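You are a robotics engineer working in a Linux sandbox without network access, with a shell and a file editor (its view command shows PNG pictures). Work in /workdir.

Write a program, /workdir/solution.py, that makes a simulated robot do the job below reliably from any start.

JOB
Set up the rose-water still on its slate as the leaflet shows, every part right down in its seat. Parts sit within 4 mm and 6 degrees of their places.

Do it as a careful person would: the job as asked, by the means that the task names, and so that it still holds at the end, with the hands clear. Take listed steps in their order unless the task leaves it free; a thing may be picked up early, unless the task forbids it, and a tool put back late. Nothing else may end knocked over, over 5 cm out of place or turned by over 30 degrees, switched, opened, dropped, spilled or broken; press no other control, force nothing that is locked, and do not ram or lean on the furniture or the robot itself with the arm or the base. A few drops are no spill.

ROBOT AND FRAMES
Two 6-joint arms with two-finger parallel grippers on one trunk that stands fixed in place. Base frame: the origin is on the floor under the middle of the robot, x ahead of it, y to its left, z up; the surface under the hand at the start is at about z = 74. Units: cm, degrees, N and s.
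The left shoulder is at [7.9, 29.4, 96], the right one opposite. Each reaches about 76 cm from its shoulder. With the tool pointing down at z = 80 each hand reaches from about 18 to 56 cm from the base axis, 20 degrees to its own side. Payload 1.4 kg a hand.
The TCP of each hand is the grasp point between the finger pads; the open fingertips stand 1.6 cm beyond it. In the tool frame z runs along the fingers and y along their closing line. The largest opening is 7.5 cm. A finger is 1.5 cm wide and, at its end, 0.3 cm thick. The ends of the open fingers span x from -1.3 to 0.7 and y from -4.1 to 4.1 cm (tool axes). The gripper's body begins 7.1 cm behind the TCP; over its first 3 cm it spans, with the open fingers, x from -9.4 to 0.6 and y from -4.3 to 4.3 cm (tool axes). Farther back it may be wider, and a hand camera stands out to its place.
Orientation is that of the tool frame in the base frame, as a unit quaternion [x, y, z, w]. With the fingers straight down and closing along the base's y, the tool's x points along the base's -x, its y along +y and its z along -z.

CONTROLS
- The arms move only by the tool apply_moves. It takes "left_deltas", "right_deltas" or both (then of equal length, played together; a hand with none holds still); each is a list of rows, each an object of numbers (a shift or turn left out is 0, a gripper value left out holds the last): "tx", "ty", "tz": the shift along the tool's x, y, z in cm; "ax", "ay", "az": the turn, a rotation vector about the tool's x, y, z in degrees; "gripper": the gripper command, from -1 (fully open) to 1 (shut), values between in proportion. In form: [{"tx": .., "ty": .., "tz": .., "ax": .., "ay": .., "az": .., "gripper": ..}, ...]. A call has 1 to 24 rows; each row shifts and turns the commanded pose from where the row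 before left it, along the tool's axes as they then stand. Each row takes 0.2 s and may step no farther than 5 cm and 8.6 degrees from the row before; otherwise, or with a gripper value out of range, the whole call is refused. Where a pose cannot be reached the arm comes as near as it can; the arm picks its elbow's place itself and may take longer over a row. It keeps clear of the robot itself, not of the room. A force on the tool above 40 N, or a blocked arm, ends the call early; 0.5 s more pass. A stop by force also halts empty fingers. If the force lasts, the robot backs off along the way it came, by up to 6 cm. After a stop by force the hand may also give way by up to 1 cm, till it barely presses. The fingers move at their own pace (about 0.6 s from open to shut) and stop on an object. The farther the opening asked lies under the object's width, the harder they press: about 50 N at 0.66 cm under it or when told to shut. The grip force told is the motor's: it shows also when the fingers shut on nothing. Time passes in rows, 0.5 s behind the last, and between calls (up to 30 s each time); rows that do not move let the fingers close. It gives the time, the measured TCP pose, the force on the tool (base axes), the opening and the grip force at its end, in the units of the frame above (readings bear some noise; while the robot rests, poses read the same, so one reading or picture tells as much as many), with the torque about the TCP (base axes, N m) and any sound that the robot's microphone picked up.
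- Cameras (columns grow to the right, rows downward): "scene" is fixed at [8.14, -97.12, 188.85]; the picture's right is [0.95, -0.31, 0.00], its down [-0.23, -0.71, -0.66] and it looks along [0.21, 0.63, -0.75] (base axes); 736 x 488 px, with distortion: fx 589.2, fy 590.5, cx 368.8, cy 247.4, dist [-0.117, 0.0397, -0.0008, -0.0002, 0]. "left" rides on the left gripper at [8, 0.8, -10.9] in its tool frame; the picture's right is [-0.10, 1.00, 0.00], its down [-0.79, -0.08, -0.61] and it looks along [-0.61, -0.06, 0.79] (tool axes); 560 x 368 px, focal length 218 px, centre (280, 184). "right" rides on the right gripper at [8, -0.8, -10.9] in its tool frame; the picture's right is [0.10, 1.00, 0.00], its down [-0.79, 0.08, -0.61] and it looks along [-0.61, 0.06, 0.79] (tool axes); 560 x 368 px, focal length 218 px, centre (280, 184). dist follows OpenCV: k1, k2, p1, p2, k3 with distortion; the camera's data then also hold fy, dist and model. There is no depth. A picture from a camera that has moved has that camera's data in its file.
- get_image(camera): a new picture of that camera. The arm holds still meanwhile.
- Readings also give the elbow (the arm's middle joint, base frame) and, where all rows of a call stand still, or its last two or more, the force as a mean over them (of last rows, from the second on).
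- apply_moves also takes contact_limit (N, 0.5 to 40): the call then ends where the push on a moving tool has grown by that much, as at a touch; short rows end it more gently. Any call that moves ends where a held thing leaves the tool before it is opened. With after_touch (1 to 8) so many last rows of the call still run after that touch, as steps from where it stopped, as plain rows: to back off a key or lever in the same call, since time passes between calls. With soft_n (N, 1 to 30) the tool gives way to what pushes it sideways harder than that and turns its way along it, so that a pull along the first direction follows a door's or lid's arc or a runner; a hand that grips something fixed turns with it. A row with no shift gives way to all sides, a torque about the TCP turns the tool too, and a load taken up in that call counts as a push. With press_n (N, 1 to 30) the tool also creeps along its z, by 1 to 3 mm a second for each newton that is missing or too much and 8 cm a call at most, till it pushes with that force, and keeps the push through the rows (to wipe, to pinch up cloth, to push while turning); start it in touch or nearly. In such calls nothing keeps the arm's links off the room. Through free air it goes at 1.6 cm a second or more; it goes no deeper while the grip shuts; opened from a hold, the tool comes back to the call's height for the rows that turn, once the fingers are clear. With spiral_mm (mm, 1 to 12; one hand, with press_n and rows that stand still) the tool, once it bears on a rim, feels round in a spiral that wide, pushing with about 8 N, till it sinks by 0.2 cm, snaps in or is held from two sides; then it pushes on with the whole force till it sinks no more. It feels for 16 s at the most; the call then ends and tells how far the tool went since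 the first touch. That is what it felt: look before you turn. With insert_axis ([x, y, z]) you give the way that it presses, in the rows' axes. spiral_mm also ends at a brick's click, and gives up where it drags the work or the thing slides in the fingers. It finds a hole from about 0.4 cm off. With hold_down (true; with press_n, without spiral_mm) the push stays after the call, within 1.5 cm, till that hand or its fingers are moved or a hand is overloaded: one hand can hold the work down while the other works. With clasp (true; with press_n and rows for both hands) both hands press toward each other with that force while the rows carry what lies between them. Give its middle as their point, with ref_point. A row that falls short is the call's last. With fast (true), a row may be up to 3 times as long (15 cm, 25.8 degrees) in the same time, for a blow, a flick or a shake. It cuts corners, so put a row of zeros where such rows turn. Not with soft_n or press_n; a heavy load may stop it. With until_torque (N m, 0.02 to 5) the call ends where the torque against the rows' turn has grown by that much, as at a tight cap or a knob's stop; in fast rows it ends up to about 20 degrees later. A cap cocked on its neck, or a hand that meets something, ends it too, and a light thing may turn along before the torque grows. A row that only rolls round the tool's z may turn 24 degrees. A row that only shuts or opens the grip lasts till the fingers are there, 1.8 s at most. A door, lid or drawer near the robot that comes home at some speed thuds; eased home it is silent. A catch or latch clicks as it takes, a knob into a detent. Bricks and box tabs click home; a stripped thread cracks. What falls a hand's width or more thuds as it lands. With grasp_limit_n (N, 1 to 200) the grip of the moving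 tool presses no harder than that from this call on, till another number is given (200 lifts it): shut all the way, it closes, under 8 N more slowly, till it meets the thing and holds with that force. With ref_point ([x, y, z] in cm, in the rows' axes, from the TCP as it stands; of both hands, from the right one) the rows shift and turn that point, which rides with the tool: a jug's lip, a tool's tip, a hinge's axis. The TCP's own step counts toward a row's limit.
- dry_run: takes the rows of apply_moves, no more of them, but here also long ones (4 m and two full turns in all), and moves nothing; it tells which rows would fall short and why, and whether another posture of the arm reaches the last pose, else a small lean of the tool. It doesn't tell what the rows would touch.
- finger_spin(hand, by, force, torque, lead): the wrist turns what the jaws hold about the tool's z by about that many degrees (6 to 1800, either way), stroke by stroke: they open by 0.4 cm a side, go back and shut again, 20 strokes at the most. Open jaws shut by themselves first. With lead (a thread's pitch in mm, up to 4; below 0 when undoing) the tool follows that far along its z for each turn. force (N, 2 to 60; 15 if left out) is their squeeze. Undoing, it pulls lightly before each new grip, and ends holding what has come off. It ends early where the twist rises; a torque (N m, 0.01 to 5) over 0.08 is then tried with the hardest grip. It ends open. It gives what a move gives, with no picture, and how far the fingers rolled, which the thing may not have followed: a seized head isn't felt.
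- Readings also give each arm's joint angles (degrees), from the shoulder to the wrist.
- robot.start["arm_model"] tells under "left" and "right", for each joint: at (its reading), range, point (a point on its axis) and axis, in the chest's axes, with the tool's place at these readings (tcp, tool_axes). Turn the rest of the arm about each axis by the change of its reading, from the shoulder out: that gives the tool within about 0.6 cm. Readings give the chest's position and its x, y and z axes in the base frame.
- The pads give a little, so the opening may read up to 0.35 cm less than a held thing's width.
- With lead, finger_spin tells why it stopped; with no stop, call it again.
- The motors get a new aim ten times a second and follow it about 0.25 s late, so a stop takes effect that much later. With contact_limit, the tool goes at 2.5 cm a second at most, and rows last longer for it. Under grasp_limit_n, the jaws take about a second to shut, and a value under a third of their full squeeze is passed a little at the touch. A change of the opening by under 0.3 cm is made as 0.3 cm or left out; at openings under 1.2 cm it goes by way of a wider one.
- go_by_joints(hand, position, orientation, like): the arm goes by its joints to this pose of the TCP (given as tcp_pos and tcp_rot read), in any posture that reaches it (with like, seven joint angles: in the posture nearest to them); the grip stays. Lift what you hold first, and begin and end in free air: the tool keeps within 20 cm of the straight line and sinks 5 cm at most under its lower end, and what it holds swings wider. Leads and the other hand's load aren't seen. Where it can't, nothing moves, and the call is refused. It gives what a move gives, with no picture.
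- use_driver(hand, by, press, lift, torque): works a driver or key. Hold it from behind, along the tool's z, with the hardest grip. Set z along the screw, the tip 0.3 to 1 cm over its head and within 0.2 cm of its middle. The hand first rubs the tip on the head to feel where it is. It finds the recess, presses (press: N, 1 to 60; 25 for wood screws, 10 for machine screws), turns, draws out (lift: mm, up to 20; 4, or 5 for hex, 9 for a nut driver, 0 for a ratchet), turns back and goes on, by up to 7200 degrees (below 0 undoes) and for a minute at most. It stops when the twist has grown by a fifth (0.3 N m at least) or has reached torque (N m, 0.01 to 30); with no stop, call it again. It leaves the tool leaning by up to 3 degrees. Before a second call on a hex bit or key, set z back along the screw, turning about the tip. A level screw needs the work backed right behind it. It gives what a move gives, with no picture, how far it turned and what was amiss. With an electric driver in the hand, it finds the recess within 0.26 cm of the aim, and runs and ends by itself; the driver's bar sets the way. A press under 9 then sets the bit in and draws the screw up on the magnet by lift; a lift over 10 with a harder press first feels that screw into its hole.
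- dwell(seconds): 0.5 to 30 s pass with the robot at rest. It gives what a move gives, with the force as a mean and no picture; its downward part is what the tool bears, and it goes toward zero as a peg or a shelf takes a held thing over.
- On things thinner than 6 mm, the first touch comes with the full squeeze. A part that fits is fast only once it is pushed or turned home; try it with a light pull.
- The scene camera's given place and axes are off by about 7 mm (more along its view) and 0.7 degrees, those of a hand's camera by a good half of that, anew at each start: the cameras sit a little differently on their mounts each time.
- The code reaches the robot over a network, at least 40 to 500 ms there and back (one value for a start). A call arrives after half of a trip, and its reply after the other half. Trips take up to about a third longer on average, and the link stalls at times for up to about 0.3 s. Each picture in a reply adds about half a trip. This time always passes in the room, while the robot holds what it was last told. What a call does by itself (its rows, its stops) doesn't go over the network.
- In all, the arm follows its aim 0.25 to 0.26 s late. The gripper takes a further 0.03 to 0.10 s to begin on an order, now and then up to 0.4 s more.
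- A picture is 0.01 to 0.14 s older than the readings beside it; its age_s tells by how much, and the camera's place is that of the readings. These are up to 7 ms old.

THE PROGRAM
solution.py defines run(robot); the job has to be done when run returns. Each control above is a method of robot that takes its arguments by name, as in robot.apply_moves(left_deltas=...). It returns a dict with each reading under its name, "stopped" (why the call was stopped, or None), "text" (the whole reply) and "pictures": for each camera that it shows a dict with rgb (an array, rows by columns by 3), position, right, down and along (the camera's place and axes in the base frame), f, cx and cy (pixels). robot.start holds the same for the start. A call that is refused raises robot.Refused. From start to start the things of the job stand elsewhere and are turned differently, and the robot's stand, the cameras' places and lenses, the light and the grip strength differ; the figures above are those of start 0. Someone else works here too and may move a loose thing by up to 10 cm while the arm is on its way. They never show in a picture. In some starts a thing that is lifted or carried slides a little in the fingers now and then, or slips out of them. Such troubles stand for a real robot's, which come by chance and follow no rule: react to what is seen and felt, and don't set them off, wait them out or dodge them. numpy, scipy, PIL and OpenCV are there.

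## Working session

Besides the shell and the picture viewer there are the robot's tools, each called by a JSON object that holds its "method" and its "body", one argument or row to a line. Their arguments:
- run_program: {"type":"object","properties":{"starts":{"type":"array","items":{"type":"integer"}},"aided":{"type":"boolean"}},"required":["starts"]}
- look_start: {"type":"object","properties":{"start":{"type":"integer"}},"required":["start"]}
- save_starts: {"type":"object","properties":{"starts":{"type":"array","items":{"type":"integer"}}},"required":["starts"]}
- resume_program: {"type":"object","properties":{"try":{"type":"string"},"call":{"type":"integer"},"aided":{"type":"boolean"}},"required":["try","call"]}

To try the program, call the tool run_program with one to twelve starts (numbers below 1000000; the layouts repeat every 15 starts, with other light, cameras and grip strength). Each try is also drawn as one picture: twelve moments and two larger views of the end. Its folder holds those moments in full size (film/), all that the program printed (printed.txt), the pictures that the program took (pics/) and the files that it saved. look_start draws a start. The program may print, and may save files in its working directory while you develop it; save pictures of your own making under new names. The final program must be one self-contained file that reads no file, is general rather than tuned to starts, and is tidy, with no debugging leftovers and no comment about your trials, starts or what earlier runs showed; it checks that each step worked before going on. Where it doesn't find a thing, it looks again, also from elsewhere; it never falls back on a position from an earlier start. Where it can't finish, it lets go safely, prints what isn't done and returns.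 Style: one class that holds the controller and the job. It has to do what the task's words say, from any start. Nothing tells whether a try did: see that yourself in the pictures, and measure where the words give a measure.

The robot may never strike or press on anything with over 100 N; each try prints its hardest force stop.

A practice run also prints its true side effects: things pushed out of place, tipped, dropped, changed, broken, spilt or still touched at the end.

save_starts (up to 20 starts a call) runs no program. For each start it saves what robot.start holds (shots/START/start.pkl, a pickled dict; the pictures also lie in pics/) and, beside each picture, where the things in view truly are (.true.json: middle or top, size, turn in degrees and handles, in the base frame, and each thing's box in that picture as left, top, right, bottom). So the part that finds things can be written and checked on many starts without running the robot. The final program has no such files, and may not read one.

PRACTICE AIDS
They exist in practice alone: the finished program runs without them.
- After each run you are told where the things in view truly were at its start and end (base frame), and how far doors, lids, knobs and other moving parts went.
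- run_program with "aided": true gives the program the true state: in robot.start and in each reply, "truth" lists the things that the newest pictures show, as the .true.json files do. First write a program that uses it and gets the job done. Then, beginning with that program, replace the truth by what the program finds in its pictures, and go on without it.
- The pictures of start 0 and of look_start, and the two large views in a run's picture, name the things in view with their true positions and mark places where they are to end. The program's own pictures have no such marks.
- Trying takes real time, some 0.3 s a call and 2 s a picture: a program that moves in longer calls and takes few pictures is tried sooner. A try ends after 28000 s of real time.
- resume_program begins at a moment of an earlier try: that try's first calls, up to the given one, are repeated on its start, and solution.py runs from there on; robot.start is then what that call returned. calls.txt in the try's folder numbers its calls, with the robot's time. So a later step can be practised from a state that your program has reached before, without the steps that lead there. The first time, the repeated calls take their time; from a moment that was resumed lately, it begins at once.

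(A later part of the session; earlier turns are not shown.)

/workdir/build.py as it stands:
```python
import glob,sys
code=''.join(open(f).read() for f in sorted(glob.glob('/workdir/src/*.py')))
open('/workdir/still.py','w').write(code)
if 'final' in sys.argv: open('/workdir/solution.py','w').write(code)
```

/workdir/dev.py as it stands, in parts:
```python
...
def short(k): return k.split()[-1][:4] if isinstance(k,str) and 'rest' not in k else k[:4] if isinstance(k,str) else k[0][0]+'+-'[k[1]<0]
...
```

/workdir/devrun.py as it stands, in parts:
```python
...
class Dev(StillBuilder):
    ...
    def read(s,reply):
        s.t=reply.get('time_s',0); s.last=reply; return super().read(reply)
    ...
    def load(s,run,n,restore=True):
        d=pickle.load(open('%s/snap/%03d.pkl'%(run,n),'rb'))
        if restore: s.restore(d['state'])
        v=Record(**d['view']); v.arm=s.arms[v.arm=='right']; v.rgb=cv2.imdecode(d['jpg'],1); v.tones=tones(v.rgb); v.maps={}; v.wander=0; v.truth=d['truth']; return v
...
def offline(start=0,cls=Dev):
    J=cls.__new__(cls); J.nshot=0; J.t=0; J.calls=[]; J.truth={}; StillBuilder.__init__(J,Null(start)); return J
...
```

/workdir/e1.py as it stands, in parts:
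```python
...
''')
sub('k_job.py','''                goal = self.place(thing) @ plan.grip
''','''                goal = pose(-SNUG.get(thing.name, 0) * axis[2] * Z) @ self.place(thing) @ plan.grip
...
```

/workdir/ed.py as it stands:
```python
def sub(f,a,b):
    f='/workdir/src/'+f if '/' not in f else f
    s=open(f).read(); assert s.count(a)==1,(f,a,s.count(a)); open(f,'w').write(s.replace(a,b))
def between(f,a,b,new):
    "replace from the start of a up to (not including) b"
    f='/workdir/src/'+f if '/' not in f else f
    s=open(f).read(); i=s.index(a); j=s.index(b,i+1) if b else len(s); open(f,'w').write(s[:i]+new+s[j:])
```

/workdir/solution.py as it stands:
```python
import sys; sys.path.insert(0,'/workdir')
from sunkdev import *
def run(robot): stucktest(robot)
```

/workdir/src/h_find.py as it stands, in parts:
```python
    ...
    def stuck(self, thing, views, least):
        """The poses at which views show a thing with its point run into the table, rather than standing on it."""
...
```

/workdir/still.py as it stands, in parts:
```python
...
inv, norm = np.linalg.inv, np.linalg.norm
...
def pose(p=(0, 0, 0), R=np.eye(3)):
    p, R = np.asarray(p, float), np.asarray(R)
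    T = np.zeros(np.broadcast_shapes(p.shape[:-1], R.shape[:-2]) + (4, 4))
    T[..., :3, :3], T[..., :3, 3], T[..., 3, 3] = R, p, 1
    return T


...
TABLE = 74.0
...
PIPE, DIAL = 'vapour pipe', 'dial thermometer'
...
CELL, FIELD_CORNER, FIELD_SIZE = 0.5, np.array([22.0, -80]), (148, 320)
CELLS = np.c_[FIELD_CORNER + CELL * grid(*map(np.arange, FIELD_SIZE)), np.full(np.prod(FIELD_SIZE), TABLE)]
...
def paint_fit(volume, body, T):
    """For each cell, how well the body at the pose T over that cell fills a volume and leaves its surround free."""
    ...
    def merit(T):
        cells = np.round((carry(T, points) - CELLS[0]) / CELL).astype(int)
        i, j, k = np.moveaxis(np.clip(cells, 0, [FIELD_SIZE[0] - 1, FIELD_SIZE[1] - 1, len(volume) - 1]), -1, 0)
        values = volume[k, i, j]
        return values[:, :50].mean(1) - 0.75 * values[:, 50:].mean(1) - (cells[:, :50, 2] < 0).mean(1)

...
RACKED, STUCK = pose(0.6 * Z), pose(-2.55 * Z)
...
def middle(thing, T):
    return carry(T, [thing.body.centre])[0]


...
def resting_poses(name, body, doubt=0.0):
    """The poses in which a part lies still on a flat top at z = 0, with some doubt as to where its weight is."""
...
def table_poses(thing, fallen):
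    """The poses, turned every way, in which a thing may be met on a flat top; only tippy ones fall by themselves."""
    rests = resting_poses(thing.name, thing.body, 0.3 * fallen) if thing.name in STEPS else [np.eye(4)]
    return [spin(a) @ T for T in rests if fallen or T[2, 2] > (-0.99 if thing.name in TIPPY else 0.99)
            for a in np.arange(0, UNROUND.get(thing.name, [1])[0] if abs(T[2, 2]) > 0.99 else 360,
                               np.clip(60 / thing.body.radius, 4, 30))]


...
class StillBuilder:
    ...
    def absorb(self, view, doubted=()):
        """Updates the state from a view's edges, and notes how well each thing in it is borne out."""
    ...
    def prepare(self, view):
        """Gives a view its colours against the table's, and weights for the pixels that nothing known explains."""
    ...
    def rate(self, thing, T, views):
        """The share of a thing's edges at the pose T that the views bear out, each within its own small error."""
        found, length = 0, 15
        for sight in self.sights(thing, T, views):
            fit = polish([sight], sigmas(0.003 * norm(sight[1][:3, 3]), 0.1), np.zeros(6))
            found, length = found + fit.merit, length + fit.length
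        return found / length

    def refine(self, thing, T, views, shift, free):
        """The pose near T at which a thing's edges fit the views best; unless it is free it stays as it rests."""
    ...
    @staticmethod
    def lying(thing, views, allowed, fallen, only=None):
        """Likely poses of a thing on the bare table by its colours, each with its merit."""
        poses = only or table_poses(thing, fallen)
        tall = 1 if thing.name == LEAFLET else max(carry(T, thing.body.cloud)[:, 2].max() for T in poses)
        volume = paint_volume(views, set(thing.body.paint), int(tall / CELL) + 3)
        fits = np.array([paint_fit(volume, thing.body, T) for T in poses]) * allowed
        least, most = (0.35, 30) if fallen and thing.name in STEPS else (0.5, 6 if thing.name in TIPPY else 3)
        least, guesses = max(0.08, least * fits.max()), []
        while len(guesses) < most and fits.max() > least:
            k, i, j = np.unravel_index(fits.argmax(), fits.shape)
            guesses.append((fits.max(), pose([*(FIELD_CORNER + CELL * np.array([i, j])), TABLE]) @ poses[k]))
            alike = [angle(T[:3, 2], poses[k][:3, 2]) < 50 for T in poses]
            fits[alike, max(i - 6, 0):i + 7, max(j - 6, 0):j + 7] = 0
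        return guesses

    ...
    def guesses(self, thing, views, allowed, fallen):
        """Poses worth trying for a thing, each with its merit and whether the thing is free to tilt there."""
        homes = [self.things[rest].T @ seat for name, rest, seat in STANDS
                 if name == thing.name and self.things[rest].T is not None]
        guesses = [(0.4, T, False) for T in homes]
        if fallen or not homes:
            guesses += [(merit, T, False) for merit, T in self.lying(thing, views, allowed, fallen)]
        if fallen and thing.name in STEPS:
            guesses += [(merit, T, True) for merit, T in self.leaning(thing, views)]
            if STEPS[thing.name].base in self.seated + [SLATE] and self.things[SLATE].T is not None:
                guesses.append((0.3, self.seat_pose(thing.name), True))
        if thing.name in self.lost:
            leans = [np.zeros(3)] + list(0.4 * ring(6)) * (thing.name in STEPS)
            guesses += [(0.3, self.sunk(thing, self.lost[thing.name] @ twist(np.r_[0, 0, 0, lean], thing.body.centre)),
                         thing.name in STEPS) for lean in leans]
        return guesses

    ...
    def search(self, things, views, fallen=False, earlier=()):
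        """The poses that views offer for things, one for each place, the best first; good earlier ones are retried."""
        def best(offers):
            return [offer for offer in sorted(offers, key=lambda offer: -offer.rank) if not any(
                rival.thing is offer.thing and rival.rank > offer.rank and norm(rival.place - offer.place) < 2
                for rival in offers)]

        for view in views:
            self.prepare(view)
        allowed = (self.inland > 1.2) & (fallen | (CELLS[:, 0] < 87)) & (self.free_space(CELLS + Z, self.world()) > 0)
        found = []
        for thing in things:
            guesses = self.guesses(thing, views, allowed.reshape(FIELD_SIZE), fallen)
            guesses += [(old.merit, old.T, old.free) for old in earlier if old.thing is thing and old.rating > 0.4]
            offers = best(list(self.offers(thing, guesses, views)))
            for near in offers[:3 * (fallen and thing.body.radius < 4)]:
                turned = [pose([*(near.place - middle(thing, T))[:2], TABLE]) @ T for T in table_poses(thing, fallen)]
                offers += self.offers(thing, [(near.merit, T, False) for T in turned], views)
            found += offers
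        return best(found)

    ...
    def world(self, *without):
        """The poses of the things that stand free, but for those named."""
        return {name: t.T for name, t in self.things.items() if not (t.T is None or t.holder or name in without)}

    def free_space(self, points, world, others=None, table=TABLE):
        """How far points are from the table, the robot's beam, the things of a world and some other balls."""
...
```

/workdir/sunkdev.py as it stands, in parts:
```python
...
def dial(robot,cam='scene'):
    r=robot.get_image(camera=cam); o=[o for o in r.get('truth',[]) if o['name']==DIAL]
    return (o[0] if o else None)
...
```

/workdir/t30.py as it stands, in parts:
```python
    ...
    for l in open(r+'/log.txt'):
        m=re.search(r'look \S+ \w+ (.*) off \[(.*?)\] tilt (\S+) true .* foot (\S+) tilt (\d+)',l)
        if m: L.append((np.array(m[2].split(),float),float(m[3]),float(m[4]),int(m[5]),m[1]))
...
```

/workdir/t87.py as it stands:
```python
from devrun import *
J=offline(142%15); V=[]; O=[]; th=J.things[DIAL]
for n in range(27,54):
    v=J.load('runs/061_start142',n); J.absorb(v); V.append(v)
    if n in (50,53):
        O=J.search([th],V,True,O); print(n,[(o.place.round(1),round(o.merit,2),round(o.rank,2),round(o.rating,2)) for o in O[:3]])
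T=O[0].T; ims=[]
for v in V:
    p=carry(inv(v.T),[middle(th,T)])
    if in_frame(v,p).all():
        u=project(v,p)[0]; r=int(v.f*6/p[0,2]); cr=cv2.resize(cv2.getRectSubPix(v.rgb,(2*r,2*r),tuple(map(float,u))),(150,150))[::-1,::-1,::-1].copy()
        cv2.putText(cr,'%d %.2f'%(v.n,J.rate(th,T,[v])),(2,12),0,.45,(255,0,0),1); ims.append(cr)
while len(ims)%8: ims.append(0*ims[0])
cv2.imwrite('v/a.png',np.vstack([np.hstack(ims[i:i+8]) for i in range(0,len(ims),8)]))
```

View /workdir/v/a.png

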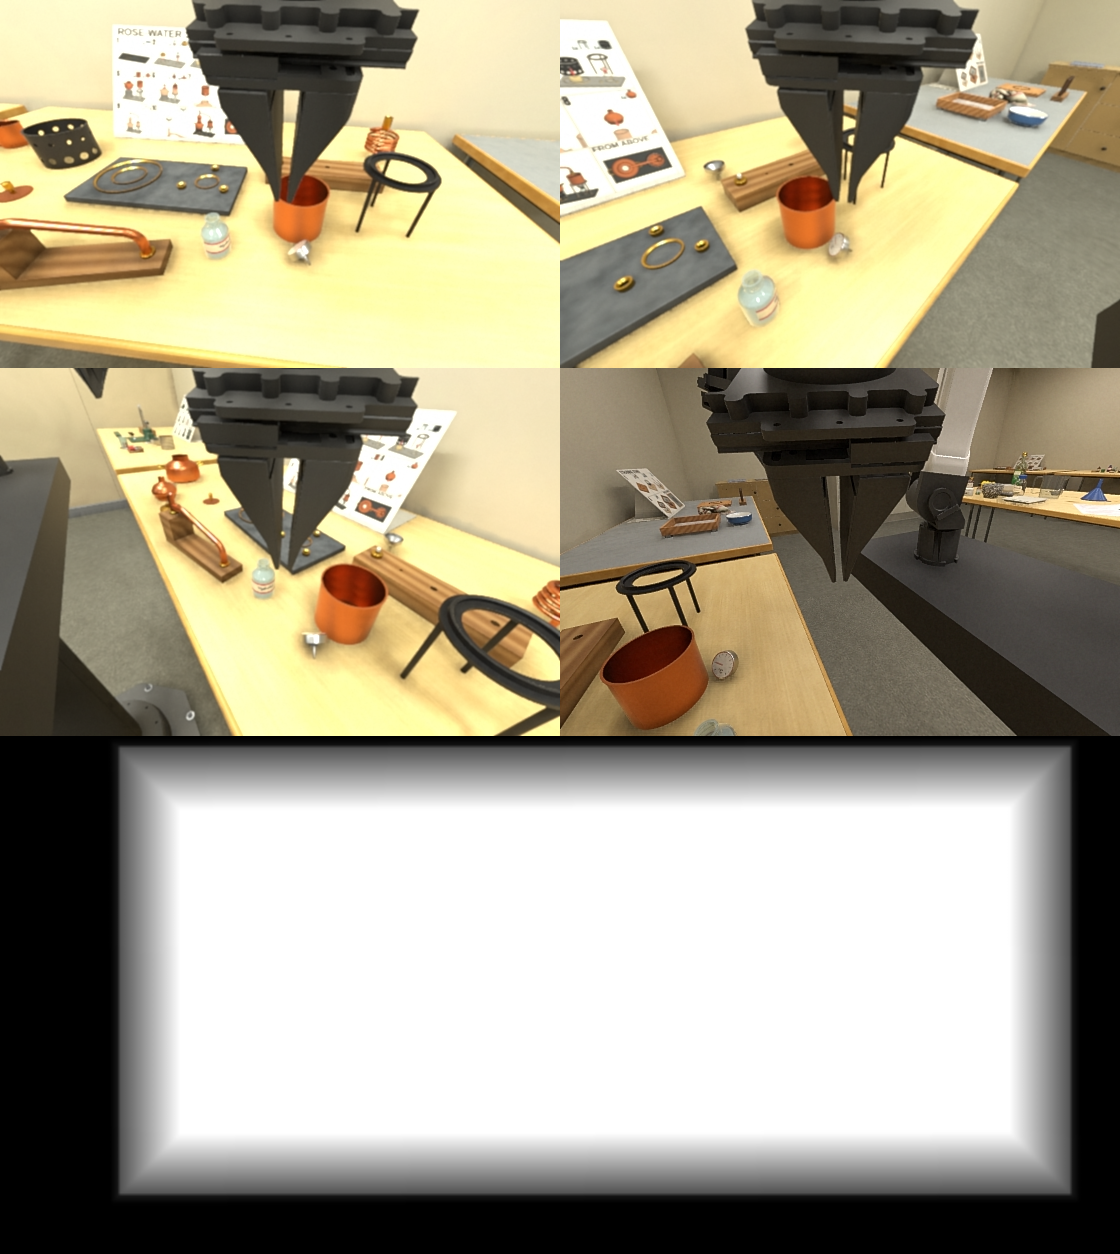

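```bash
cd /workdir && grep -n -A22 "^def paint_volume" src/d_image.py; nproc; free -g | head -2; grep -c FOUND runs/*/log.txt | grep -v ':0' | wc -l; grep -h FOUND runs/0[456]*/log.txt | awk '{print $2,$3}' | sort | uniq -c; df -h /workdir | tail -1; ls -d runs/*/snap | wc -l
```

```text
176:def paint_volume(views, paints, levels):
177-    """For cells over the table, by level, how far the views agree that something with these paints is there."""
178-    total = np.zeros((levels, *FIELD_SIZE, 2), np.float32)
179-    for view in views:
180-        share = np.max([paint_share(view, paint) for paint in paints], axis=0)
181-        trust = view.open * (1 - share * view.explained) + (1 - view.open) * share * (1 - view.explained)
182-        layer = np.dstack([trust * (share - 0.3), trust]).astype(np.float32)
183-        seen = carry(inv(view.T), CELLS)
184-        weight = ((seen[:, 2] > 3) * 45 / np.maximum(norm(seen, axis=1), 30)).reshape(*FIELD_SIZE, 1).astype(np.float32)
185-        for k in range(levels):
186-            total[k] += weight * cv2.warpPerspective(layer, cell_pixels(view, k), FIELD_SIZE[::-1],
187-                                                     flags=cv2.INTER_LINEAR | cv2.WARP_INVERSE_MAP)
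188-    return total[..., 0] / (total[..., 1] + 0.4)
189-
190-
191-def table_top(views, axes):
192-    """How far each cell lies inside the rim of the table that the views show, a rectangle along the given axes."""
193-    bare = cv2.erode(np.uint8(paint_volume(views, ['table'], 1)[0] > 0.2), np.ones((3, 3)))
194-    labels, cells = cv2.connectedComponents(bare)[1].ravel(), (CELLS @ axes)[:, :2]
195-    top = cells[labels == np.bincount(labels)[1:].argmax() + 1]
196-    lanes = [[along[across // 4 == lane] for lane in np.unique(across // 4)] for along, across in (top.T, top.T[::-1])]
197-    low, high = ([np.median([end(lane) for lane in way]) for way in lanes] for end in (np.min, np.max))
198-    return np.minimum(cells - low, high - cells).min(1).clip(0)
2
               total        used        free      shared  buff/cache   available
Mem:               3           0           3           0           0           3
66
      3 black stove
      1 black tripod
      2 copper boiler
      3 copper helmet
     24 dial thermometer
     16 petal column
      1 petal sieve
      2 spirit burner
      6 steel drip
      4 stepped rest
      5 vapour pipe
      3 wick holder
/dev/vda        252G   15G   67G  19% /
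133
```

```bash
cd /workdir && cat > t89.py <<'E'
from devrun import *
import re
J=offline(0)
def centred(th,P): return [pose(-middle(th,T)*[1,1,0])@T for T in P]
for f in sorted(glob.glob('runs/0[456]*/log.txt')):
    run=f[:-8]; L=open(f).read().split('\n')
    if not os.path.exists(run+'/snap'): continue
    for i,l in enumerate(L):
        m=re.match(r'LOSE ([a-z ]+) \[',l)
        if not m or m[1] not in STEPS: continue
        fo=[x for x in L[i:] if x.startswith('FOUND '+m[1])][:1]
        if not fo: continue
        p=np.array(re.search(r'\[(.*?)\]',fo[0])[1].split(),float); ns=[]
        for x in L[i+1:]:
            if x.startswith('SEARCH') or x.startswith('PICK'): break
            if x.startswith(' look'): ns.append(int(re.search(r'\d+',x)[0]))
        if not x.startswith("SEARCH ['") or not ns: continue
        try:
            V=[]
            for n in ns[:4]: v=J.load(run,n); J.absorb(v); V.append(v)
            for v in V: J.prepare(v)
            th=J.things[m[1]]; c=middle(th,J.lost[m[1]])
        except Exception as e: print(run,'skip',repr(e)[:50]); continue
        al=((J.inland > 1.2) & (J.free_space(CELLS + Z, J.world()) > 0)); d=norm((CELLS-c)[:,:2],axis=1); P=table_poses(th,True); out=[]
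        for a,Q in ((al,P),(al,centred(th,P)),(al*(1+.4*(d<15)),centred(th,P)),(al*(1+.4*((d<15)&(J.inland>4))),centred(th,P))):
            G=J.lying(th,V,a.reshape(FIELD_SIZE),True,Q)
            out.append(([k for k,(_,T) in enumerate(G) if norm(middle(th,T)[:2]-p[:2])<2]+['-'])[0])
        print(run[5:],short(m[1]),'moved %.0f'%norm((p-c)[:2]),*out,flush=True)
E
timeout 550 python3 t89.py
```

```text
041_start55 siev moved 0 0 0 0 0
042_start62 colu moved 9 0 0 0 0
042_start71 boil moved 9 0 0 0 0
042_start73 colu moved 10 0 0 0 0
042_start74 burn moved 1 0 0 0 0
042_start74 trip moved 0 0 0 0 0
043_start64 ring moved 6 0 0 0 0
043_start65 colu moved 8 0 0 0 0
043_start65 ring moved 10 0 0 0 0
043_start65 boil moved 7 0 0 0 0
043_start65 ther moved 12 0 0 0 0
043_start65 ther moved 4 0 0 0 0
043_start65 ther moved 1 0 0 0 0
043_start70 ring moved 7 0 0 0 0
043_start77 hold moved 0 - - - -
044_start73 colu moved 1 0 0 0 0
046_start56 colu moved 17 1 1 9 9
046_start56 pipe moved 0 0 0 0 0
047_start56 colu moved 7 1 1 1 1
047_start56 pipe moved 0 0 0 0 0
058_start129 pipe moved 8 4 0 0 0
058_start131 burn moved 5 0 0 0 0
058_start131 ther moved 10 0 0 0 0
058_start131 ther moved 6 0 0 0 0
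058_start131 ther moved 3 0 0 0 0
058_start131 ther moved 2 0 0 0 0
058_start131 pipe moved 0 0 0 0 0
058_start131 helm moved 19 0 0 0 0
058_start131 helm moved 35 0 0 0 0
058_start131 helm moved 23 0 0 0 0
058_start131 colu moved 17 0 0 3 3
058_start131 ther moved 1 0 0 0 0
058_start132 pipe moved 8 0 0 0 0
060_start141 ther moved 6 0 0 0 0
060_start142 ther moved 0 0 0 0 0
060_start143 ther moved 0 0 0 0 0
060_start144 ther moved 0 0 0 0 0
060_start148 ther moved 12 0 0 0 0
061_start127 ther moved 8 0 0 0 0
061_start128 ther moved 0 0 0 0 0
061_start128 ther moved 0 0 0 0 0
061_start128 ther moved 2 0 0 0 0
061_start141 ther moved 0 0 0 0 0
061_start141 ther moved 0 0 0 0 0
061_start141 ther moved 0 0 0 0 0
061_start142 ther moved 4 - - 22 3
061_start143 ther moved 0 0 0 0 0
061_start143 ther moved 5 0 0 0 0
061_start144 ther moved 8 0 0 0 0
061_start144 cone moved 11 5 5 5 5
```

```bash
cd /workdir && python3 - <<'E'
from ed import sub
sub('h_find.py','''    def lying(thing, views, allowed, fallen, only=None):
        """Likely poses of a thing on the bare table by its colours, each with its merit."""''','''    def lying(thing, views, favour, fallen, only=None):
        """Likely poses of a thing on the bare table by its colours and each cell's favour, each with its merit."""''')
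sub('h_find.py','''        fits = np.array([paint_fit(volume, thing.body, T) for T in poses]) * allowed
''','''        merits = np.array([paint_fit(volume, thing.body, T) for T in poses])
        fits = merits * favour
''')
sub('h_find.py',"guesses.append((fits.max(), pose(","guesses.append((merits[k, i, j], pose(")
sub('h_find.py','''        guesses = [(0.4, T, False) for T in homes]
        if fallen or not homes:
            guesses += [(merit, T, False) for merit, T in self.lying(thing, views, allowed, fallen)]
''','''        guesses, favour = [(0.4, T, False) for T in homes], 1.0 * allowed
        if thing.name in self.lost:
            favour[(norm(CELLS[:, :2] - self.lost[thing.name][:2, 3], axis=1) < 15) & (self.inland > 4)] *= 1.4
        if fallen or not homes:
            guesses += [(merit, T, False) for merit, T in self.lying(thing, views, favour.reshape(FIELD_SIZE), fallen)]
''')
sub('h_find.py',"self.guesses(thing, views, allowed.reshape(FIELD_SIZE), fallen)","self.guesses(thing, views, allowed, fallen)")
E
python3 build.py; awk 'length>120' still.py; sed -i 's/if n in (50,53):/if n in (30,33):/; s/range(27,54)/range(27,34)/' t87.py; python3 t87.py; diff final_053.py still.py
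```

```text
30 [(array([ 40.8, -32.8,  75.1]), np.float32(0.23), np.float64(0.51), np.float64(0.44)), (array([ 29.5, -17.2,  75.7]), np.float32(0.38), np.float64(0.31), np.float64(0.19)), (array([ 27.5, -29.7,  75.7]), np.float32(0.35), np.float64(0.29), np.float64(0.18))]
33 [(array([ 40.8, -32.9,  75.1]), np.float32(0.23), np.float64(0.56), np.float64(0.49)), (array([ 28.9, -17.4,  75.6]), np.float32(0.39), np.float64(0.28), np.float64(0.16)), (array([ 26.4, -16.9,  75. ]), np.float32(0.39), np.float64(0.26), np.float64(0.14))]
671c671
< RACKED = pose(0.6 * Z)
---
> RACKED, STUCK = pose(0.6 * Z), pose(-2.55 * Z)
997,998c997,998
<         """Which points, given from the camera, are out of the picture or behind something."""
<         out = ~in_frame(view, points)
---
>         """Which points, given from the camera, are out of the picture, under the table's top or behind something."""
>         out = ~in_frame(view, points) | (carry(view.T, points)[:, 2] < TABLE - 0.3)
1233,1235c1233,1235
<     def lying(thing, views, allowed, fallen):
<         """Likely poses of a thing on the bare table by its colours, each with its merit."""
<         poses = table_poses(thing, fallen)
---
>     def lying(thing, views, favour, fallen, only=None):
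>         """Likely poses of a thing on the bare table by its colours and each cell's favour, each with its merit."""
>         poses = only or table_poses(thing, fallen)
1238c1238,1239
<         fits = np.array([paint_fit(volume, thing.body, T) for T in poses]) * allowed
---
>         merits = np.array([paint_fit(volume, thing.body, T) for T in poses])
>         fits = merits * favour
1243c1244
<             guesses.append((fits.max(), pose([*(FIELD_CORNER + CELL * np.array([i, j])), TABLE]) @ poses[k]))
---
>             guesses.append((merits[k, i, j], pose([*(FIELD_CORNER + CELL * np.array([i, j])), TABLE]) @ poses[k]))
1278c1279,1281
<         guesses = [(0.4, T, False) for T in homes]
---
>         guesses, favour = [(0.4, T, False) for T in homes], 1.0 * allowed
>         if thing.name in self.lost:
>             favour[(norm(CELLS[:, :2] - self.lost[thing.name][:2, 3], axis=1) < 15) & (self.inland > 4)] *= 1.4
1280c1283
<             guesses += [(merit, T, False) for merit, T in self.lying(thing, views, allowed, fallen)]
---
>             guesses += [(merit, T, False) for merit, T in self.lying(thing, views, favour.reshape(FIELD_SIZE), fallen)]
1300c1303
<                 yield Record(thing=thing, T=T, place=middle(thing, T), merit=merit, rating=rating,
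---
>                 yield Record(thing=thing, T=T, place=middle(thing, T), merit=merit, free=free, rating=rating,
1303,1304c1306,1307
<     def search(self, things, views, fallen=False):
<         """The poses that views offer for things, one for each place, the best borne out first."""
---
>     def search(self, things, views, fallen=False, earlier=()):
>         """The poses that views offer for things, one for each place, the best first; good earlier ones are retried."""
1315c1318,1319
<             guesses = self.guesses(thing, views, allowed.reshape(FIELD_SIZE), fallen)
---
>             guesses = self.guesses(thing, views, allowed, fallen)
>             guesses += [(old.merit, old.T, old.free) for old in earlier if old.thing is thing and old.rating > 0.4]
1433a1438,1454
>     def stuck(self, thing, views, least):
>         """The poses at which views show a thing with its point run into the table, rather than standing on it."""
>         for view in views:
>             self.prepare(view)
>             poses = [self.refine(thing, T, [view], 0.8, False) for rest in (STUCK, np.eye(4))
>                      for _, T in self.lying(thing, [view], self.inland.reshape(FIELD_SIZE) > 1.2, False, [rest])]
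>             ratings = [self.rate(thing, T, [view]) for T in poses]
>             yield from (T for T, r in zip(poses, ratings) if r == max(least, *ratings) and T[2, 3] < TABLE - 2)
> 
>     def find_stuck(self, thing, views):
>         """Looks closely where a fallen thing seems stuck in the table; it may creep, so each view counts by itself."""
>         for T in list(self.stuck(thing, views, 0.3))[-1:]:
>             close = list(self.stuck(thing, self.inspect(T[:3, 3] + 3 * Z, 2, [55, 70, 40], [19, 23, 28]), 0.38))
>             if len(close) == 2 and norm((close[0] - close[1])[:3, 3]) < 2:
>                 self.put(thing, close[1], self.standing(T, 1.5))
>                 del self.lost[thing.name]
> 
1439c1460
<         tried = []
---
>         tried, offers = [], []
1446a1468,1469
>             if DIAL in self.lost:
>                 self.find_stuck(self.things[DIAL], views[-(2 * len(SURVEY) if place is None else 4):])
1449c1472
<                 offers = self.search(self.missing(), views, fallen=True)
---
>                 offers = self.search(self.missing(), views, fallen=True, earlier=offers)
1775a1799,1810
>     def uprooting(self, thing):
>         """The best grip, with the fingertips on the table, on the head of a part that is stuck in it."""
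>         R = tool_turn(*grid(np.arange(-90, 91, 10), [25, 35, 45, 55]).T)
>         T, gap = pose([*thing.T[:2, 3], TABLE + 0.15], R) @ pose([-0.3, 0, -1.58]), 2 * thing.body.high[0]
>         width, world, plans = np.full(len(T), opening(gap)), self.world(thing.name), []
>         for arm in self.arms:
>             cost = sum(self.tightness(arm, pose(h * Z) @ T, width, world) for h in (0.6, 3, APPROACH))
>             plans += [Record(arm=arm, cost=c, grip=inv(thing.T) @ hand, gap=gap, way=Z, rough=True, rise=APPROACH,
>                              finish=self.put_aside)
>                       for c, hand in zip(cost + strain(self.joints_for(arm, T)), T) if c < np.inf]
>         return min(plans, key=lambda plan: plan.cost, default=None)
> 
2316a2352,2353
>         if thing.T[2, 3] < TABLE - 2:
>             return self.uprooting(thing)
2356c2393
<                     self.find_lost(None if early else thing)
---
>                     self.find_lost(None if early and thing.name not in self.lost else thing)
```

```bash
cd /workdir && cat > t90.py <<'E'
from devrun import *
J=offline(0); dial=J.things[DIAL]; UP=[T for T in resting_poses(DIAL,dial.body) if T[2,2]<-.99][0]; print(UP)
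for run in sorted(glob.glob('runs/06[01]*')+glob.glob('runs/059*')):
    rows={}
    for n in range(17,min(60,len(glob.glob(run+'/snap/[0-9]*')))+1):
        v=J.load(run,n)
        tr=[o for o in v.truth if o['name']==DIAL]
        if dial.T is not None or not tr or J.inland is None: continue
        J.absorb(v); J.prepare(v); o=tr[0]; far=norm(v.T[:3,3]-o['centre'])
        if far>38: continue
        out=[]
        for P in (STUCK,np.eye(4),UP):
            Ts=[J.refine(dial,T,[v],.8,False) for _,T in J.lying(dial,[v],(J.inland>1.2).reshape(FIELD_SIZE),False,[P])]
            out.append(max([J.rate(dial,T,[v]) for T in Ts],default=0))
        k='STUCK' if o['centre'][2]<74 else 't%d'%o['tilt']
        if k=='STUCK' or out[0]>.27: rows.setdefault(k,[]).append('%d:%d/%d/%d'%(far,*np.multiply(out,100)))
    for k,r in rows.items(): print(run[5:],k,*r,flush=True)
E
timeout 570 python3 t90.py
```

```text
[[-1.   0.   0.   0. ]
 [ 0.   1.   0.   0. ]
 [-0.   0.  -1.   3.1]
 [ 0.   0.   0.   1. ]]
059_start141 STUCK 17:49/27/27 32:35/28/23 32:35/30/24 31:37/32/25
059_start142 STUCK 18:46/23/21 31:34/28/26 31:33/9/26 31:34/31/27
059_start143 STUCK 31:36/29/26 31:36/30/26 31:38/31/27
059_start144 t0 30:30/33/27 30:30/31/26 30:29/36/27
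060_start141 t180 18:34/26/49 18:32/29/46
060_start143 t0 29:30/32/29 30:31/36/29 30:27/39/30 18:28/51/27 18:27/52/30
060_start144 t0 31:31/30/27 31:28/33/27 20:27/47/31
060_start148 STUCK 31:36/28/24 30:37/24/29 32:34/26/22 30:39/23/38 23:45/24/29 23:44/26/35
061_start127 STUCK 32:37/31/29 33:36/31/29 32:38/36/29 20:53/27/43 20:50/28/26
061_start127 t180 31:28/40/43 27:29/43/56 34:30/38/42 31:28/39/50
061_start128 t0 30:31/32/28 30:30/38/30 30:29/37/28 29:27/41/31 19:27/52/31 30:31/34/28 30:30/36/29 30:30/37/29 29:27/41/31 19:28/49/29 18:27/51/33 18:27/52/31
061_start141 t0 30:29/34/28 30:30/35/27 30:28/36/28 30:29/35/27 30:28/34/28 30:30/37/28 19:27/51/29
061_start142 STUCK 32:33/28/26 33:34/30/28 31:34/30/26 19:43/9/35 19:43/21/19
061_start143 t0 30:29/33/29 30:30/37/29 18:27/50/28
061_start143 t180 28:30/43/52 31:29/39/39 27:30/43/54 33:28/30/41
061_start144 STUCK 33:36/27/24 34:35/26/24 32:37/28/24 21:47/28/31 25:39/22/28
061_start144 t180 35:27/34/35 20:38/29/47 19:41/25/50
```

```bash
cd /workdir && python3 - <<'E'
from ed import sub
sub('h_find.py','''        for view in views:
            self.prepare(view)
            poses = [self.refine(thing, T, [view], 0.8, False) for rest in (STUCK, np.eye(4))
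''','''        rests = [STUCK] + [T for T in resting_poses(thing.name, thing.body) if abs(T[2, 2]) > 0.99]
        for view in views:
            self.prepare(view)
            poses = [self.refine(thing, T, [view], 0.8, False) for rest in rests
''')
sub('h_find.py',"[19, 23, 28]), 0.38))","[19, 23, 28]), 0.36))")
sub('k_job.py',"if thing.T[2, 3] < TABLE - 2:","if thing.name == DIAL and thing.T[2, 3] < TABLE - 2:")
E
python3 build.py final; awk 'length>120' solution.py; wc -l solution.py; cp solution.py final_062.py; cp -r src old/src_ctx15; cat > t91.py <<'E'
from devrun import *
J=offline(0); dial=J.things[DIAL]
for run,ns in (('061_start144',range(18,40)),('061_start127',range(17,31))):
    for n in ns:
        try: v=J.load('runs/'+run,n)
        except FileNotFoundError: break
        if dial.T is None: J.absorb(v); print(run,n,[o['centre'] for o in v.truth if o['name']==DIAL],[T[:3,3] for T in J.stuck(dial,[v],.3)])
E
python3 t91.py; grep -n "open(\|pickle\|truth" solution.py
```

```text
2454 solution.py
061_start144 18 [[52.0, -25.2, 73.0]] [array([ 51.47, -24.79,  71.43])]
061_start144 19 [[52.3, -25.4, 73.0]] [array([ 51.65, -25.09,  71.44])]
061_start144 20 [[52.6, -26.0, 73.0]] [array([ 52.04, -25.63,  71.43])]
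061_start144 21 [[53.2, -27.4, 73.0]] [array([ 52.64, -26.99,  71.42])]
061_start144 22 [[53.6, -28.1, 73.0]] [array([ 53.19, -27.74,  71.41])]
061_start144 23 [[53.8, -28.4, 73.0]] [array([ 53.2 , -28.14,  71.43])]
061_start144 27 [[61.9, -29.9, 75.6]] []
061_start144 28 [[61.9, -29.9, 75.6]] []
061_start144 29 [[61.9, -29.9, 75.6]] []
061_start144 30 [[61.9, -29.9, 75.6]] []
061_start144 31 [[61.9, -29.9, 75.6]] []
061_start144 32 [[61.9, -29.9, 75.6]] []
061_start127 18 [[35.1, -32.6, 73.0]] [array([ 35.7 , -32.67,  71.45])]
061_start127 19 [[35.2, -32.4, 73.0]] [array([ 35.82, -32.5 ,  71.44])]
061_start127 20 [[35.4, -32.0, 73.0]] [array([ 36.03, -32.07,  71.44])]
061_start127 21 [[35.6, -31.5, 73.0]] [array([ 36.38, -31.55,  71.39])]
061_start127 22 [[35.8, -31.4, 73.0]] [array([ 36.55, -31.53,  71.43])]
061_start127 27 [[36.3, -22.2, 75.6]] []
061_start127 28 [[36.3, -22.2, 75.6]] []
061_start127 29 [[36.3, -22.2, 75.6]] []
061_start127 30 [[36.3, -22.2, 75.6]] []
```

{"method": "run_program", "body": {
  "starts": [159,160,161,162,163,164]
}}

```text
start 159: the program ran to its end; ended at 1018 s after 552 calls; force stops 0; side effects: none; picture: runs/062_start159/film.png
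truly, at the start (base frame, cm): spirit burner middle [46.1, 14.9, 75.6], turned -92.0 degrees; wick holder middle [68.1, -25.0, 77.9], turned -79.0 degrees; black stove ring middle [67.1, 22.4, 78.0], turned -86.0 degrees; copper boiler middle [49.2, 39.2, 78.4], turned -41.0 degrees; petal sieve middle [55.6, 16.5, 75.4], turned 7.0 degrees; petal column middle [73.8, 35.6, 76.9], turned -179.0 degrees; copper helmet middle [43.9, 23.6, 77.4], turned -92.0 degrees; receiving bottle middle [44.1, -18.9, 77.3], turned -12.0 degrees; steel drip cone middle [52.5, -30.7, 75.9], turned -9.0 degrees; black tripod middle [52.9, -46.1, 79.9], turned 32.0 degrees; cooler pot middle [38.0, -36.9, 77.8], turned 131.0 degrees; cooling coil middle [72.1, -55.7, 79.9], turned 94.0 degrees; vapour pipe middle [44.2, -1.1, 79.7], turned -68.0 degrees; dial thermometer middle [51.4, -23.7, 75.5], turned -59.0 degrees; stepped rest middle [44.2, -1.1, 77.4], turned -68.0 degrees
truly, at the end (base frame, cm): black stove ring middle [59.8, 2.5, 79.8], turned -99.0 degrees; copper boiler middle [59.7, 2.5, 87.2], turned -89.0 degrees; petal column middle [59.7, 2.5, 93.7], turned 149.0 degrees; copper helmet middle [59.6, 2.5, 99.2], turned -111.0 degrees; receiving bottle middle [59.8, -13.5, 79.1], turned -11.0 degrees; steel drip cone middle [60.0, -13.5, 82.5], turned 22.0 degrees; black tripod middle [59.8, -13.4, 81.7], turned 30.0 degrees; cooler pot middle [59.9, -13.4, 90.8], turned 148.0 degrees; cooling coil middle [59.9, -13.4, 91.7], turned 130.0 degrees; vapour pipe middle [59.8, -5.5, 101.5], turned -89.0 degrees; dial thermometer middle [59.8, 2.5, 106.6], turned 132.0 degrees
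Setback: the fingers missed the dial thermometer.
The still is set up.

start 160: the program ran to its end; ended at 898 s after 486 calls; force stops 0; side effects: none; picture: runs/062_start160/film.png
truly, at the start (base frame, cm): spirit burner middle [46.8, 19.2, 75.6], turned 5.0 degrees; wick holder middle [66.3, -25.1, 77.9], turned -92.0 degrees; black stove ring middle [59.2, 21.0, 78.0], turned -90.0 degrees; copper boiler middle [42.4, 34.9, 78.4], turned -78.0 degrees; petal sieve middle [69.0, 6.6, 75.4], turned -19.0 degrees; petal column middle [72.3, 30.3, 76.9], turned -21.0 degrees; copper helmet middle [35.4, 22.3, 77.4], turned -93.0 degrees; receiving bottle middle [32.3, -31.1, 77.3], turned 138.0 degrees; steel drip cone middle [54.0, -46.1, 75.9], turned -88.0 degrees; black tripod middle [40.2, -46.2, 79.9], turned 55.0 degrees; cooler pot middle [46.8, -28.4, 77.8], turned 149.0 degrees; cooling coil middle [69.9, -48.8, 79.9], turned -60.0 degrees; vapour pipe middle [34.7, -7.6, 79.7], turned -98.0 degrees; dial thermometer middle [69.0, -6.2, 75.5], turned -31.0 degrees; stepped rest middle [34.7, -7.6, 77.4], turned -98.0 degrees; slate base middle [54.8, -5.0, 75.3], turned -90.0 degrees
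truly, at the end (base frame, cm): black stove ring middle [54.9, 2.5, 79.8], turned -124.0 degrees; copper boiler middle [54.9, 2.5, 87.2], turned -92.0 degrees; petal column middle [54.9, 2.4, 93.7], turned -54.0 degrees; copper helmet middle [54.9, 2.4, 99.2], turned -84.0 degrees; receiving bottle middle [54.8, -13.5, 79.1], turned 127.0 degrees; steel drip cone middle [54.9, -13.5, 82.5], turned -18.0 degrees; black tripod middle [54.8, -13.5, 81.7], turned 150.0 degrees; cooler pot middle [54.8, -13.6, 90.8], turned -177.0 degrees; cooling coil middle [54.8, -13.6, 91.7], turned -26.0 degrees; vapour pipe middle [54.8, -5.6, 101.5], turned -90.0 degrees; dial thermometer middle [54.9, 2.4, 106.6], turned -52.0 degrees; drilled rest middle [65.9, -34.8, 75.7], turned -91.0 degrees; stepped rest middle [34.7, -7.6, 77.4], turned -98.0 degrees
The still is set up.

start 161: the program ran to its end; ended at 949 s after 513 calls; force stops 0; side effects: none; picture: runs/062_start161/film.png
truly, at the start (base frame, cm): spirit burner middle [41.9, 22.5, 75.6], turned -13.0 degrees; wick holder middle [61.8, -12.0, 77.9], turned -90.0 degrees; black stove ring middle [62.5, 37.8, 78.0], turned 8.0 degrees; copper boiler middle [46.6, 42.5, 78.4], turned -79.0 degrees; petal sieve middle [47.8, 58.0, 75.4], turned 143.0 degrees; petal column middle [79.1, 40.3, 76.9], turned -148.0 degrees; copper helmet middle [33.3, 39.7, 77.4], turned -92.0 degrees; receiving bottle middle [39.2, -16.6, 77.3], turned -5.0 degrees; steel drip cone middle [61.7, -39.7, 75.9], turned -18.0 degrees; black tripod middle [37.9, -32.5, 79.9], turned 123.0 degrees; cooler pot middle [48.8, -14.9, 77.8], turned 140.0 degrees; cooling coil middle [69.7, -10.2, 79.9], turned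 -92.0 degrees; vapour pipe middle [34.9, 5.1, 79.7], turned -93.0 degrees; dial thermometer middle [69.2, -23.4, 75.5], turned 164.0 degrees; stepped rest middle [34.9, 5.1, 77.4], turned -93.0 degrees; slate base middle [54.8, 10.0, 75.3], turned -90.0 degrees
truly, at the end (base frame, cm): black stove ring middle [54.8, 17.5, 79.8], turned -12.0 degrees; copper boiler middle [54.7, 17.4, 87.2], turned -88.0 degrees; petal column middle [54.7, 17.5, 93.7], turned -178.0 degrees; copper helmet middle [54.8, 17.5, 99.2], turned -133.0 degrees; receiving bottle middle [54.8, 1.5, 79.1], turned 2.0 degrees; black tripod middle [54.8, 1.5, 81.7], turned 150.0 degrees; cooler pot middle [54.8, 1.5, 90.8], turned 157.0 degrees; cooling coil middle [54.8, 1.4, 91.7], turned -86.0 degrees; vapour pipe middle [54.8, 9.5, 101.5], turned -90.0 degrees; dial thermometer middle [54.8, 17.5, 106.6], turned -152.0 degrees; stepped rest middle [34.8, 5.1, 77.4], turned -93.0 degrees
Setback: the copper boiler isn't where it was.
The still is set up.

start 162: the program ran to its end; ended at 832 s after 476 calls; force stops 0; side effects: none; picture: runs/062_start162/film.png
truly, at the start (base frame, cm): spirit burner middle [42.5, 20.6, 75.6], turned -102.0 degrees; wick holder middle [61.6, -15.0, 77.9], turned -90.0 degrees; black stove ring middle [57.4, 30.6, 78.0], turned -112.0 degrees; copper boiler middle [40.7, 56.5, 78.4], turned 46.0 degrees; petal sieve middle [62.1, 52.3, 75.4], turned 145.0 degrees; petal column middle [77.8, 42.0, 76.9], turned -118.0 degrees; copper helmet middle [33.4, 24.3, 77.4], turned 6.0 degrees; receiving bottle middle [42.4, 4.7, 77.3], turned -76.0 degrees; steel drip cone middle [55.8, -21.2, 75.9], turned -139.0 degrees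; black tripod middle [46.3, -33.1, 79.9], turned -72.0 degrees; cooler pot middle [44.9, -16.2, 77.8], turned 7.0 degrees; cooling coil middle [77.5, -25.1, 79.9], turned -172.0 degrees; vapour pipe middle [34.9, 1.4, 79.7], turned -83.0 degrees; dial thermometer middle [30.5, -22.0, 75.5], turned -160.0 degrees; stepped rest middle [34.9, 1.4, 77.4], turned -83.0 degrees; drilled rest middle [61.6, -24.7, 75.7], turned -90.0 degrees
truly, at the end (base frame, cm): black stove ring middle [54.9, 12.5, 79.8], turned -125.0 degrees; copper boiler middle [54.8, 12.5, 87.2], turned -91.0 degrees; petal column middle [54.8, 12.5, 93.7], turned -151.0 degrees; copper helmet middle [54.8, 12.6, 99.2], turned 16.0 degrees; receiving bottle middle [54.8, -3.4, 79.1], turned -123.0 degrees; steel drip cone middle [54.7, -3.5, 82.5], turned -119.0 degrees; black tripod middle [54.8, -3.5, 81.7], turned -90.0 degrees; cooler pot middle [54.8, -3.4, 90.8], turned 7.0 degrees; cooling coil middle [54.8, -3.4, 91.7], turned -149.0 degrees; vapour pipe middle [54.8, 4.6, 101.5], turned -90.0 degrees; dial thermometer middle [54.7, 12.6, 106.6], turned -120.0 degrees; drilled rest middle [61.5, -24.7, 75.7], turned -90.0 degrees
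The still is set up.

start 163: the program ran to its end; ended at 1048 s after 481 calls; force stops 0; side effects: none; picture: runs/062_start163/film.png
truly, at the start (base frame, cm): spirit burner middle [35.6, 22.2, 75.6], turned 54.0 degrees; wick holder middle [61.1, -17.0, 77.9], turned -88.0 degrees; black stove ring middle [59.9, 31.2, 78.0], turned -94.0 degrees; copper boiler middle [47.7, 51.9, 78.4], turned -36.0 degrees; petal sieve middle [48.5, 28.9, 75.4], turned 66.0 degrees; petal column middle [79.6, 32.8, 76.9], turned 148.0 degrees; copper helmet middle [37.1, 33.4, 77.4], turned -110.0 degrees; receiving bottle middle [41.1, -23.3, 77.3], turned 6.0 degrees; steel drip cone middle [36.8, -16.8, 75.9], turned -128.0 degrees; black tripod middle [49.0, -35.9, 79.9], turned -82.0 degrees; cooler pot middle [50.7, -21.9, 77.8], turned 14.0 degrees; cooling coil middle [77.6, -27.4, 79.9], turned -33.0 degrees; vapour pipe middle [35.7, 3.2, 79.7], turned -75.0 degrees; dial thermometer middle [38.5, -33.0, 75.5], turned 95.0 degrees; stepped rest middle [35.7, 3.2, 77.4], turned -75.0 degrees; drilled rest middle [61.5, -26.8, 75.7], turned -88.0 degrees
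truly, at the end (base frame, cm): black stove ring middle [54.9, 12.5, 79.8], turned -130.0 degrees; copper boiler middle [54.8, 12.4, 87.2], turned -88.0 degrees; petal column middle [54.8, 12.5, 93.7], turned 128.0 degrees; copper helmet middle [54.7, 12.5, 99.2], turned -136.0 degrees; receiving bottle middle [54.8, -3.5, 79.1], turned 17.0 degrees; black tripod middle [54.8, -3.6, 81.7], turned -90.0 degrees; cooler pot middle [54.8, -3.5, 90.8], turned 16.0 degrees; cooling coil middle [54.8, -3.5, 91.7], turned -1.0 degrees; vapour pipe middle [54.7, 4.5, 101.5], turned -90.0 degrees; dial thermometer middle [54.7, 12.5, 106.6], turned 135.0 degrees; stepped rest middle [35.7, 3.3, 77.4], turned -75.0 degrees; drilled rest middle [61.5, -26.8, 75.7], turned -88.0 degrees
The still is set up.

start 164: the program ran to its end; ended at 1019 s after 535 calls; force stops 0; side effects: none; picture: runs/062_start164/film.png
truly, at the start (base frame, cm): spirit burner middle [49.3, 32.3, 75.6], turned -140.0 degrees; wick holder middle [61.8, -17.0, 77.9], turned -90.0 degrees; black stove ring middle [66.2, 28.7, 78.0], turned 0.0 degrees; copper boiler middle [39.4, 46.0, 78.4], turned -178.0 degrees; petal sieve middle [56.8, 50.7, 75.4], turned 26.0 degrees; petal column middle [76.1, 43.3, 76.9], turned -68.0 degrees; copper helmet middle [38.4, 27.7, 77.4], turned -57.0 degrees; receiving bottle middle [33.2, -19.4, 77.3], turned -165.0 degrees; steel drip cone middle [47.6, -23.6, 75.9], turned 110.0 degrees; black tripod middle [38.3, -35.0, 79.9], turned 163.0 degrees; cooler pot middle [51.4, -36.3, 77.8], turned -104.0 degrees; cooling coil middle [71.9, -41.7, 79.9], turned -135.0 degrees; vapour pipe middle [40.0, -3.5, 79.7], turned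 -82.0 degrees; dial thermometer middle [54.2, -24.4, 75.5], turned 38.0 degrees; drilled rest middle [61.8, -26.7, 75.7], turned -90.0 degrees
truly, at the end (base frame, cm): black stove ring middle [54.8, 12.5, 79.8], turned -11.0 degrees; copper boiler middle [54.8, 12.6, 87.2], turned 90.0 degrees; petal column middle [54.7, 12.6, 93.7], turned -102.0 degrees; copper helmet middle [54.8, 12.6, 99.2], turned -87.0 degrees; receiving bottle middle [54.8, -3.5, 79.1], turned -175.0 degrees; black tripod middle [54.8, -3.5, 81.7], turned 150.0 degrees; cooler pot middle [54.8, -3.5, 90.8], turned -87.0 degrees; cooling coil middle [54.8, -3.5, 91.7], turned -97.0 degrees; vapour pipe middle [54.8, 4.6, 101.5], turned -90.0 degrees; dial thermometer middle [54.8, 12.6, 106.6], turned 67.0 degrees; drilled rest middle [61.8, -26.7, 75.7], turned -90.0 degrees
Setback: the black tripod isn't where it was.
Setback: the left arm was stopped: stopped in row 6 (left hand): the held thing left the tool; the commanded pose is now the measured one.
The still is set up.
```

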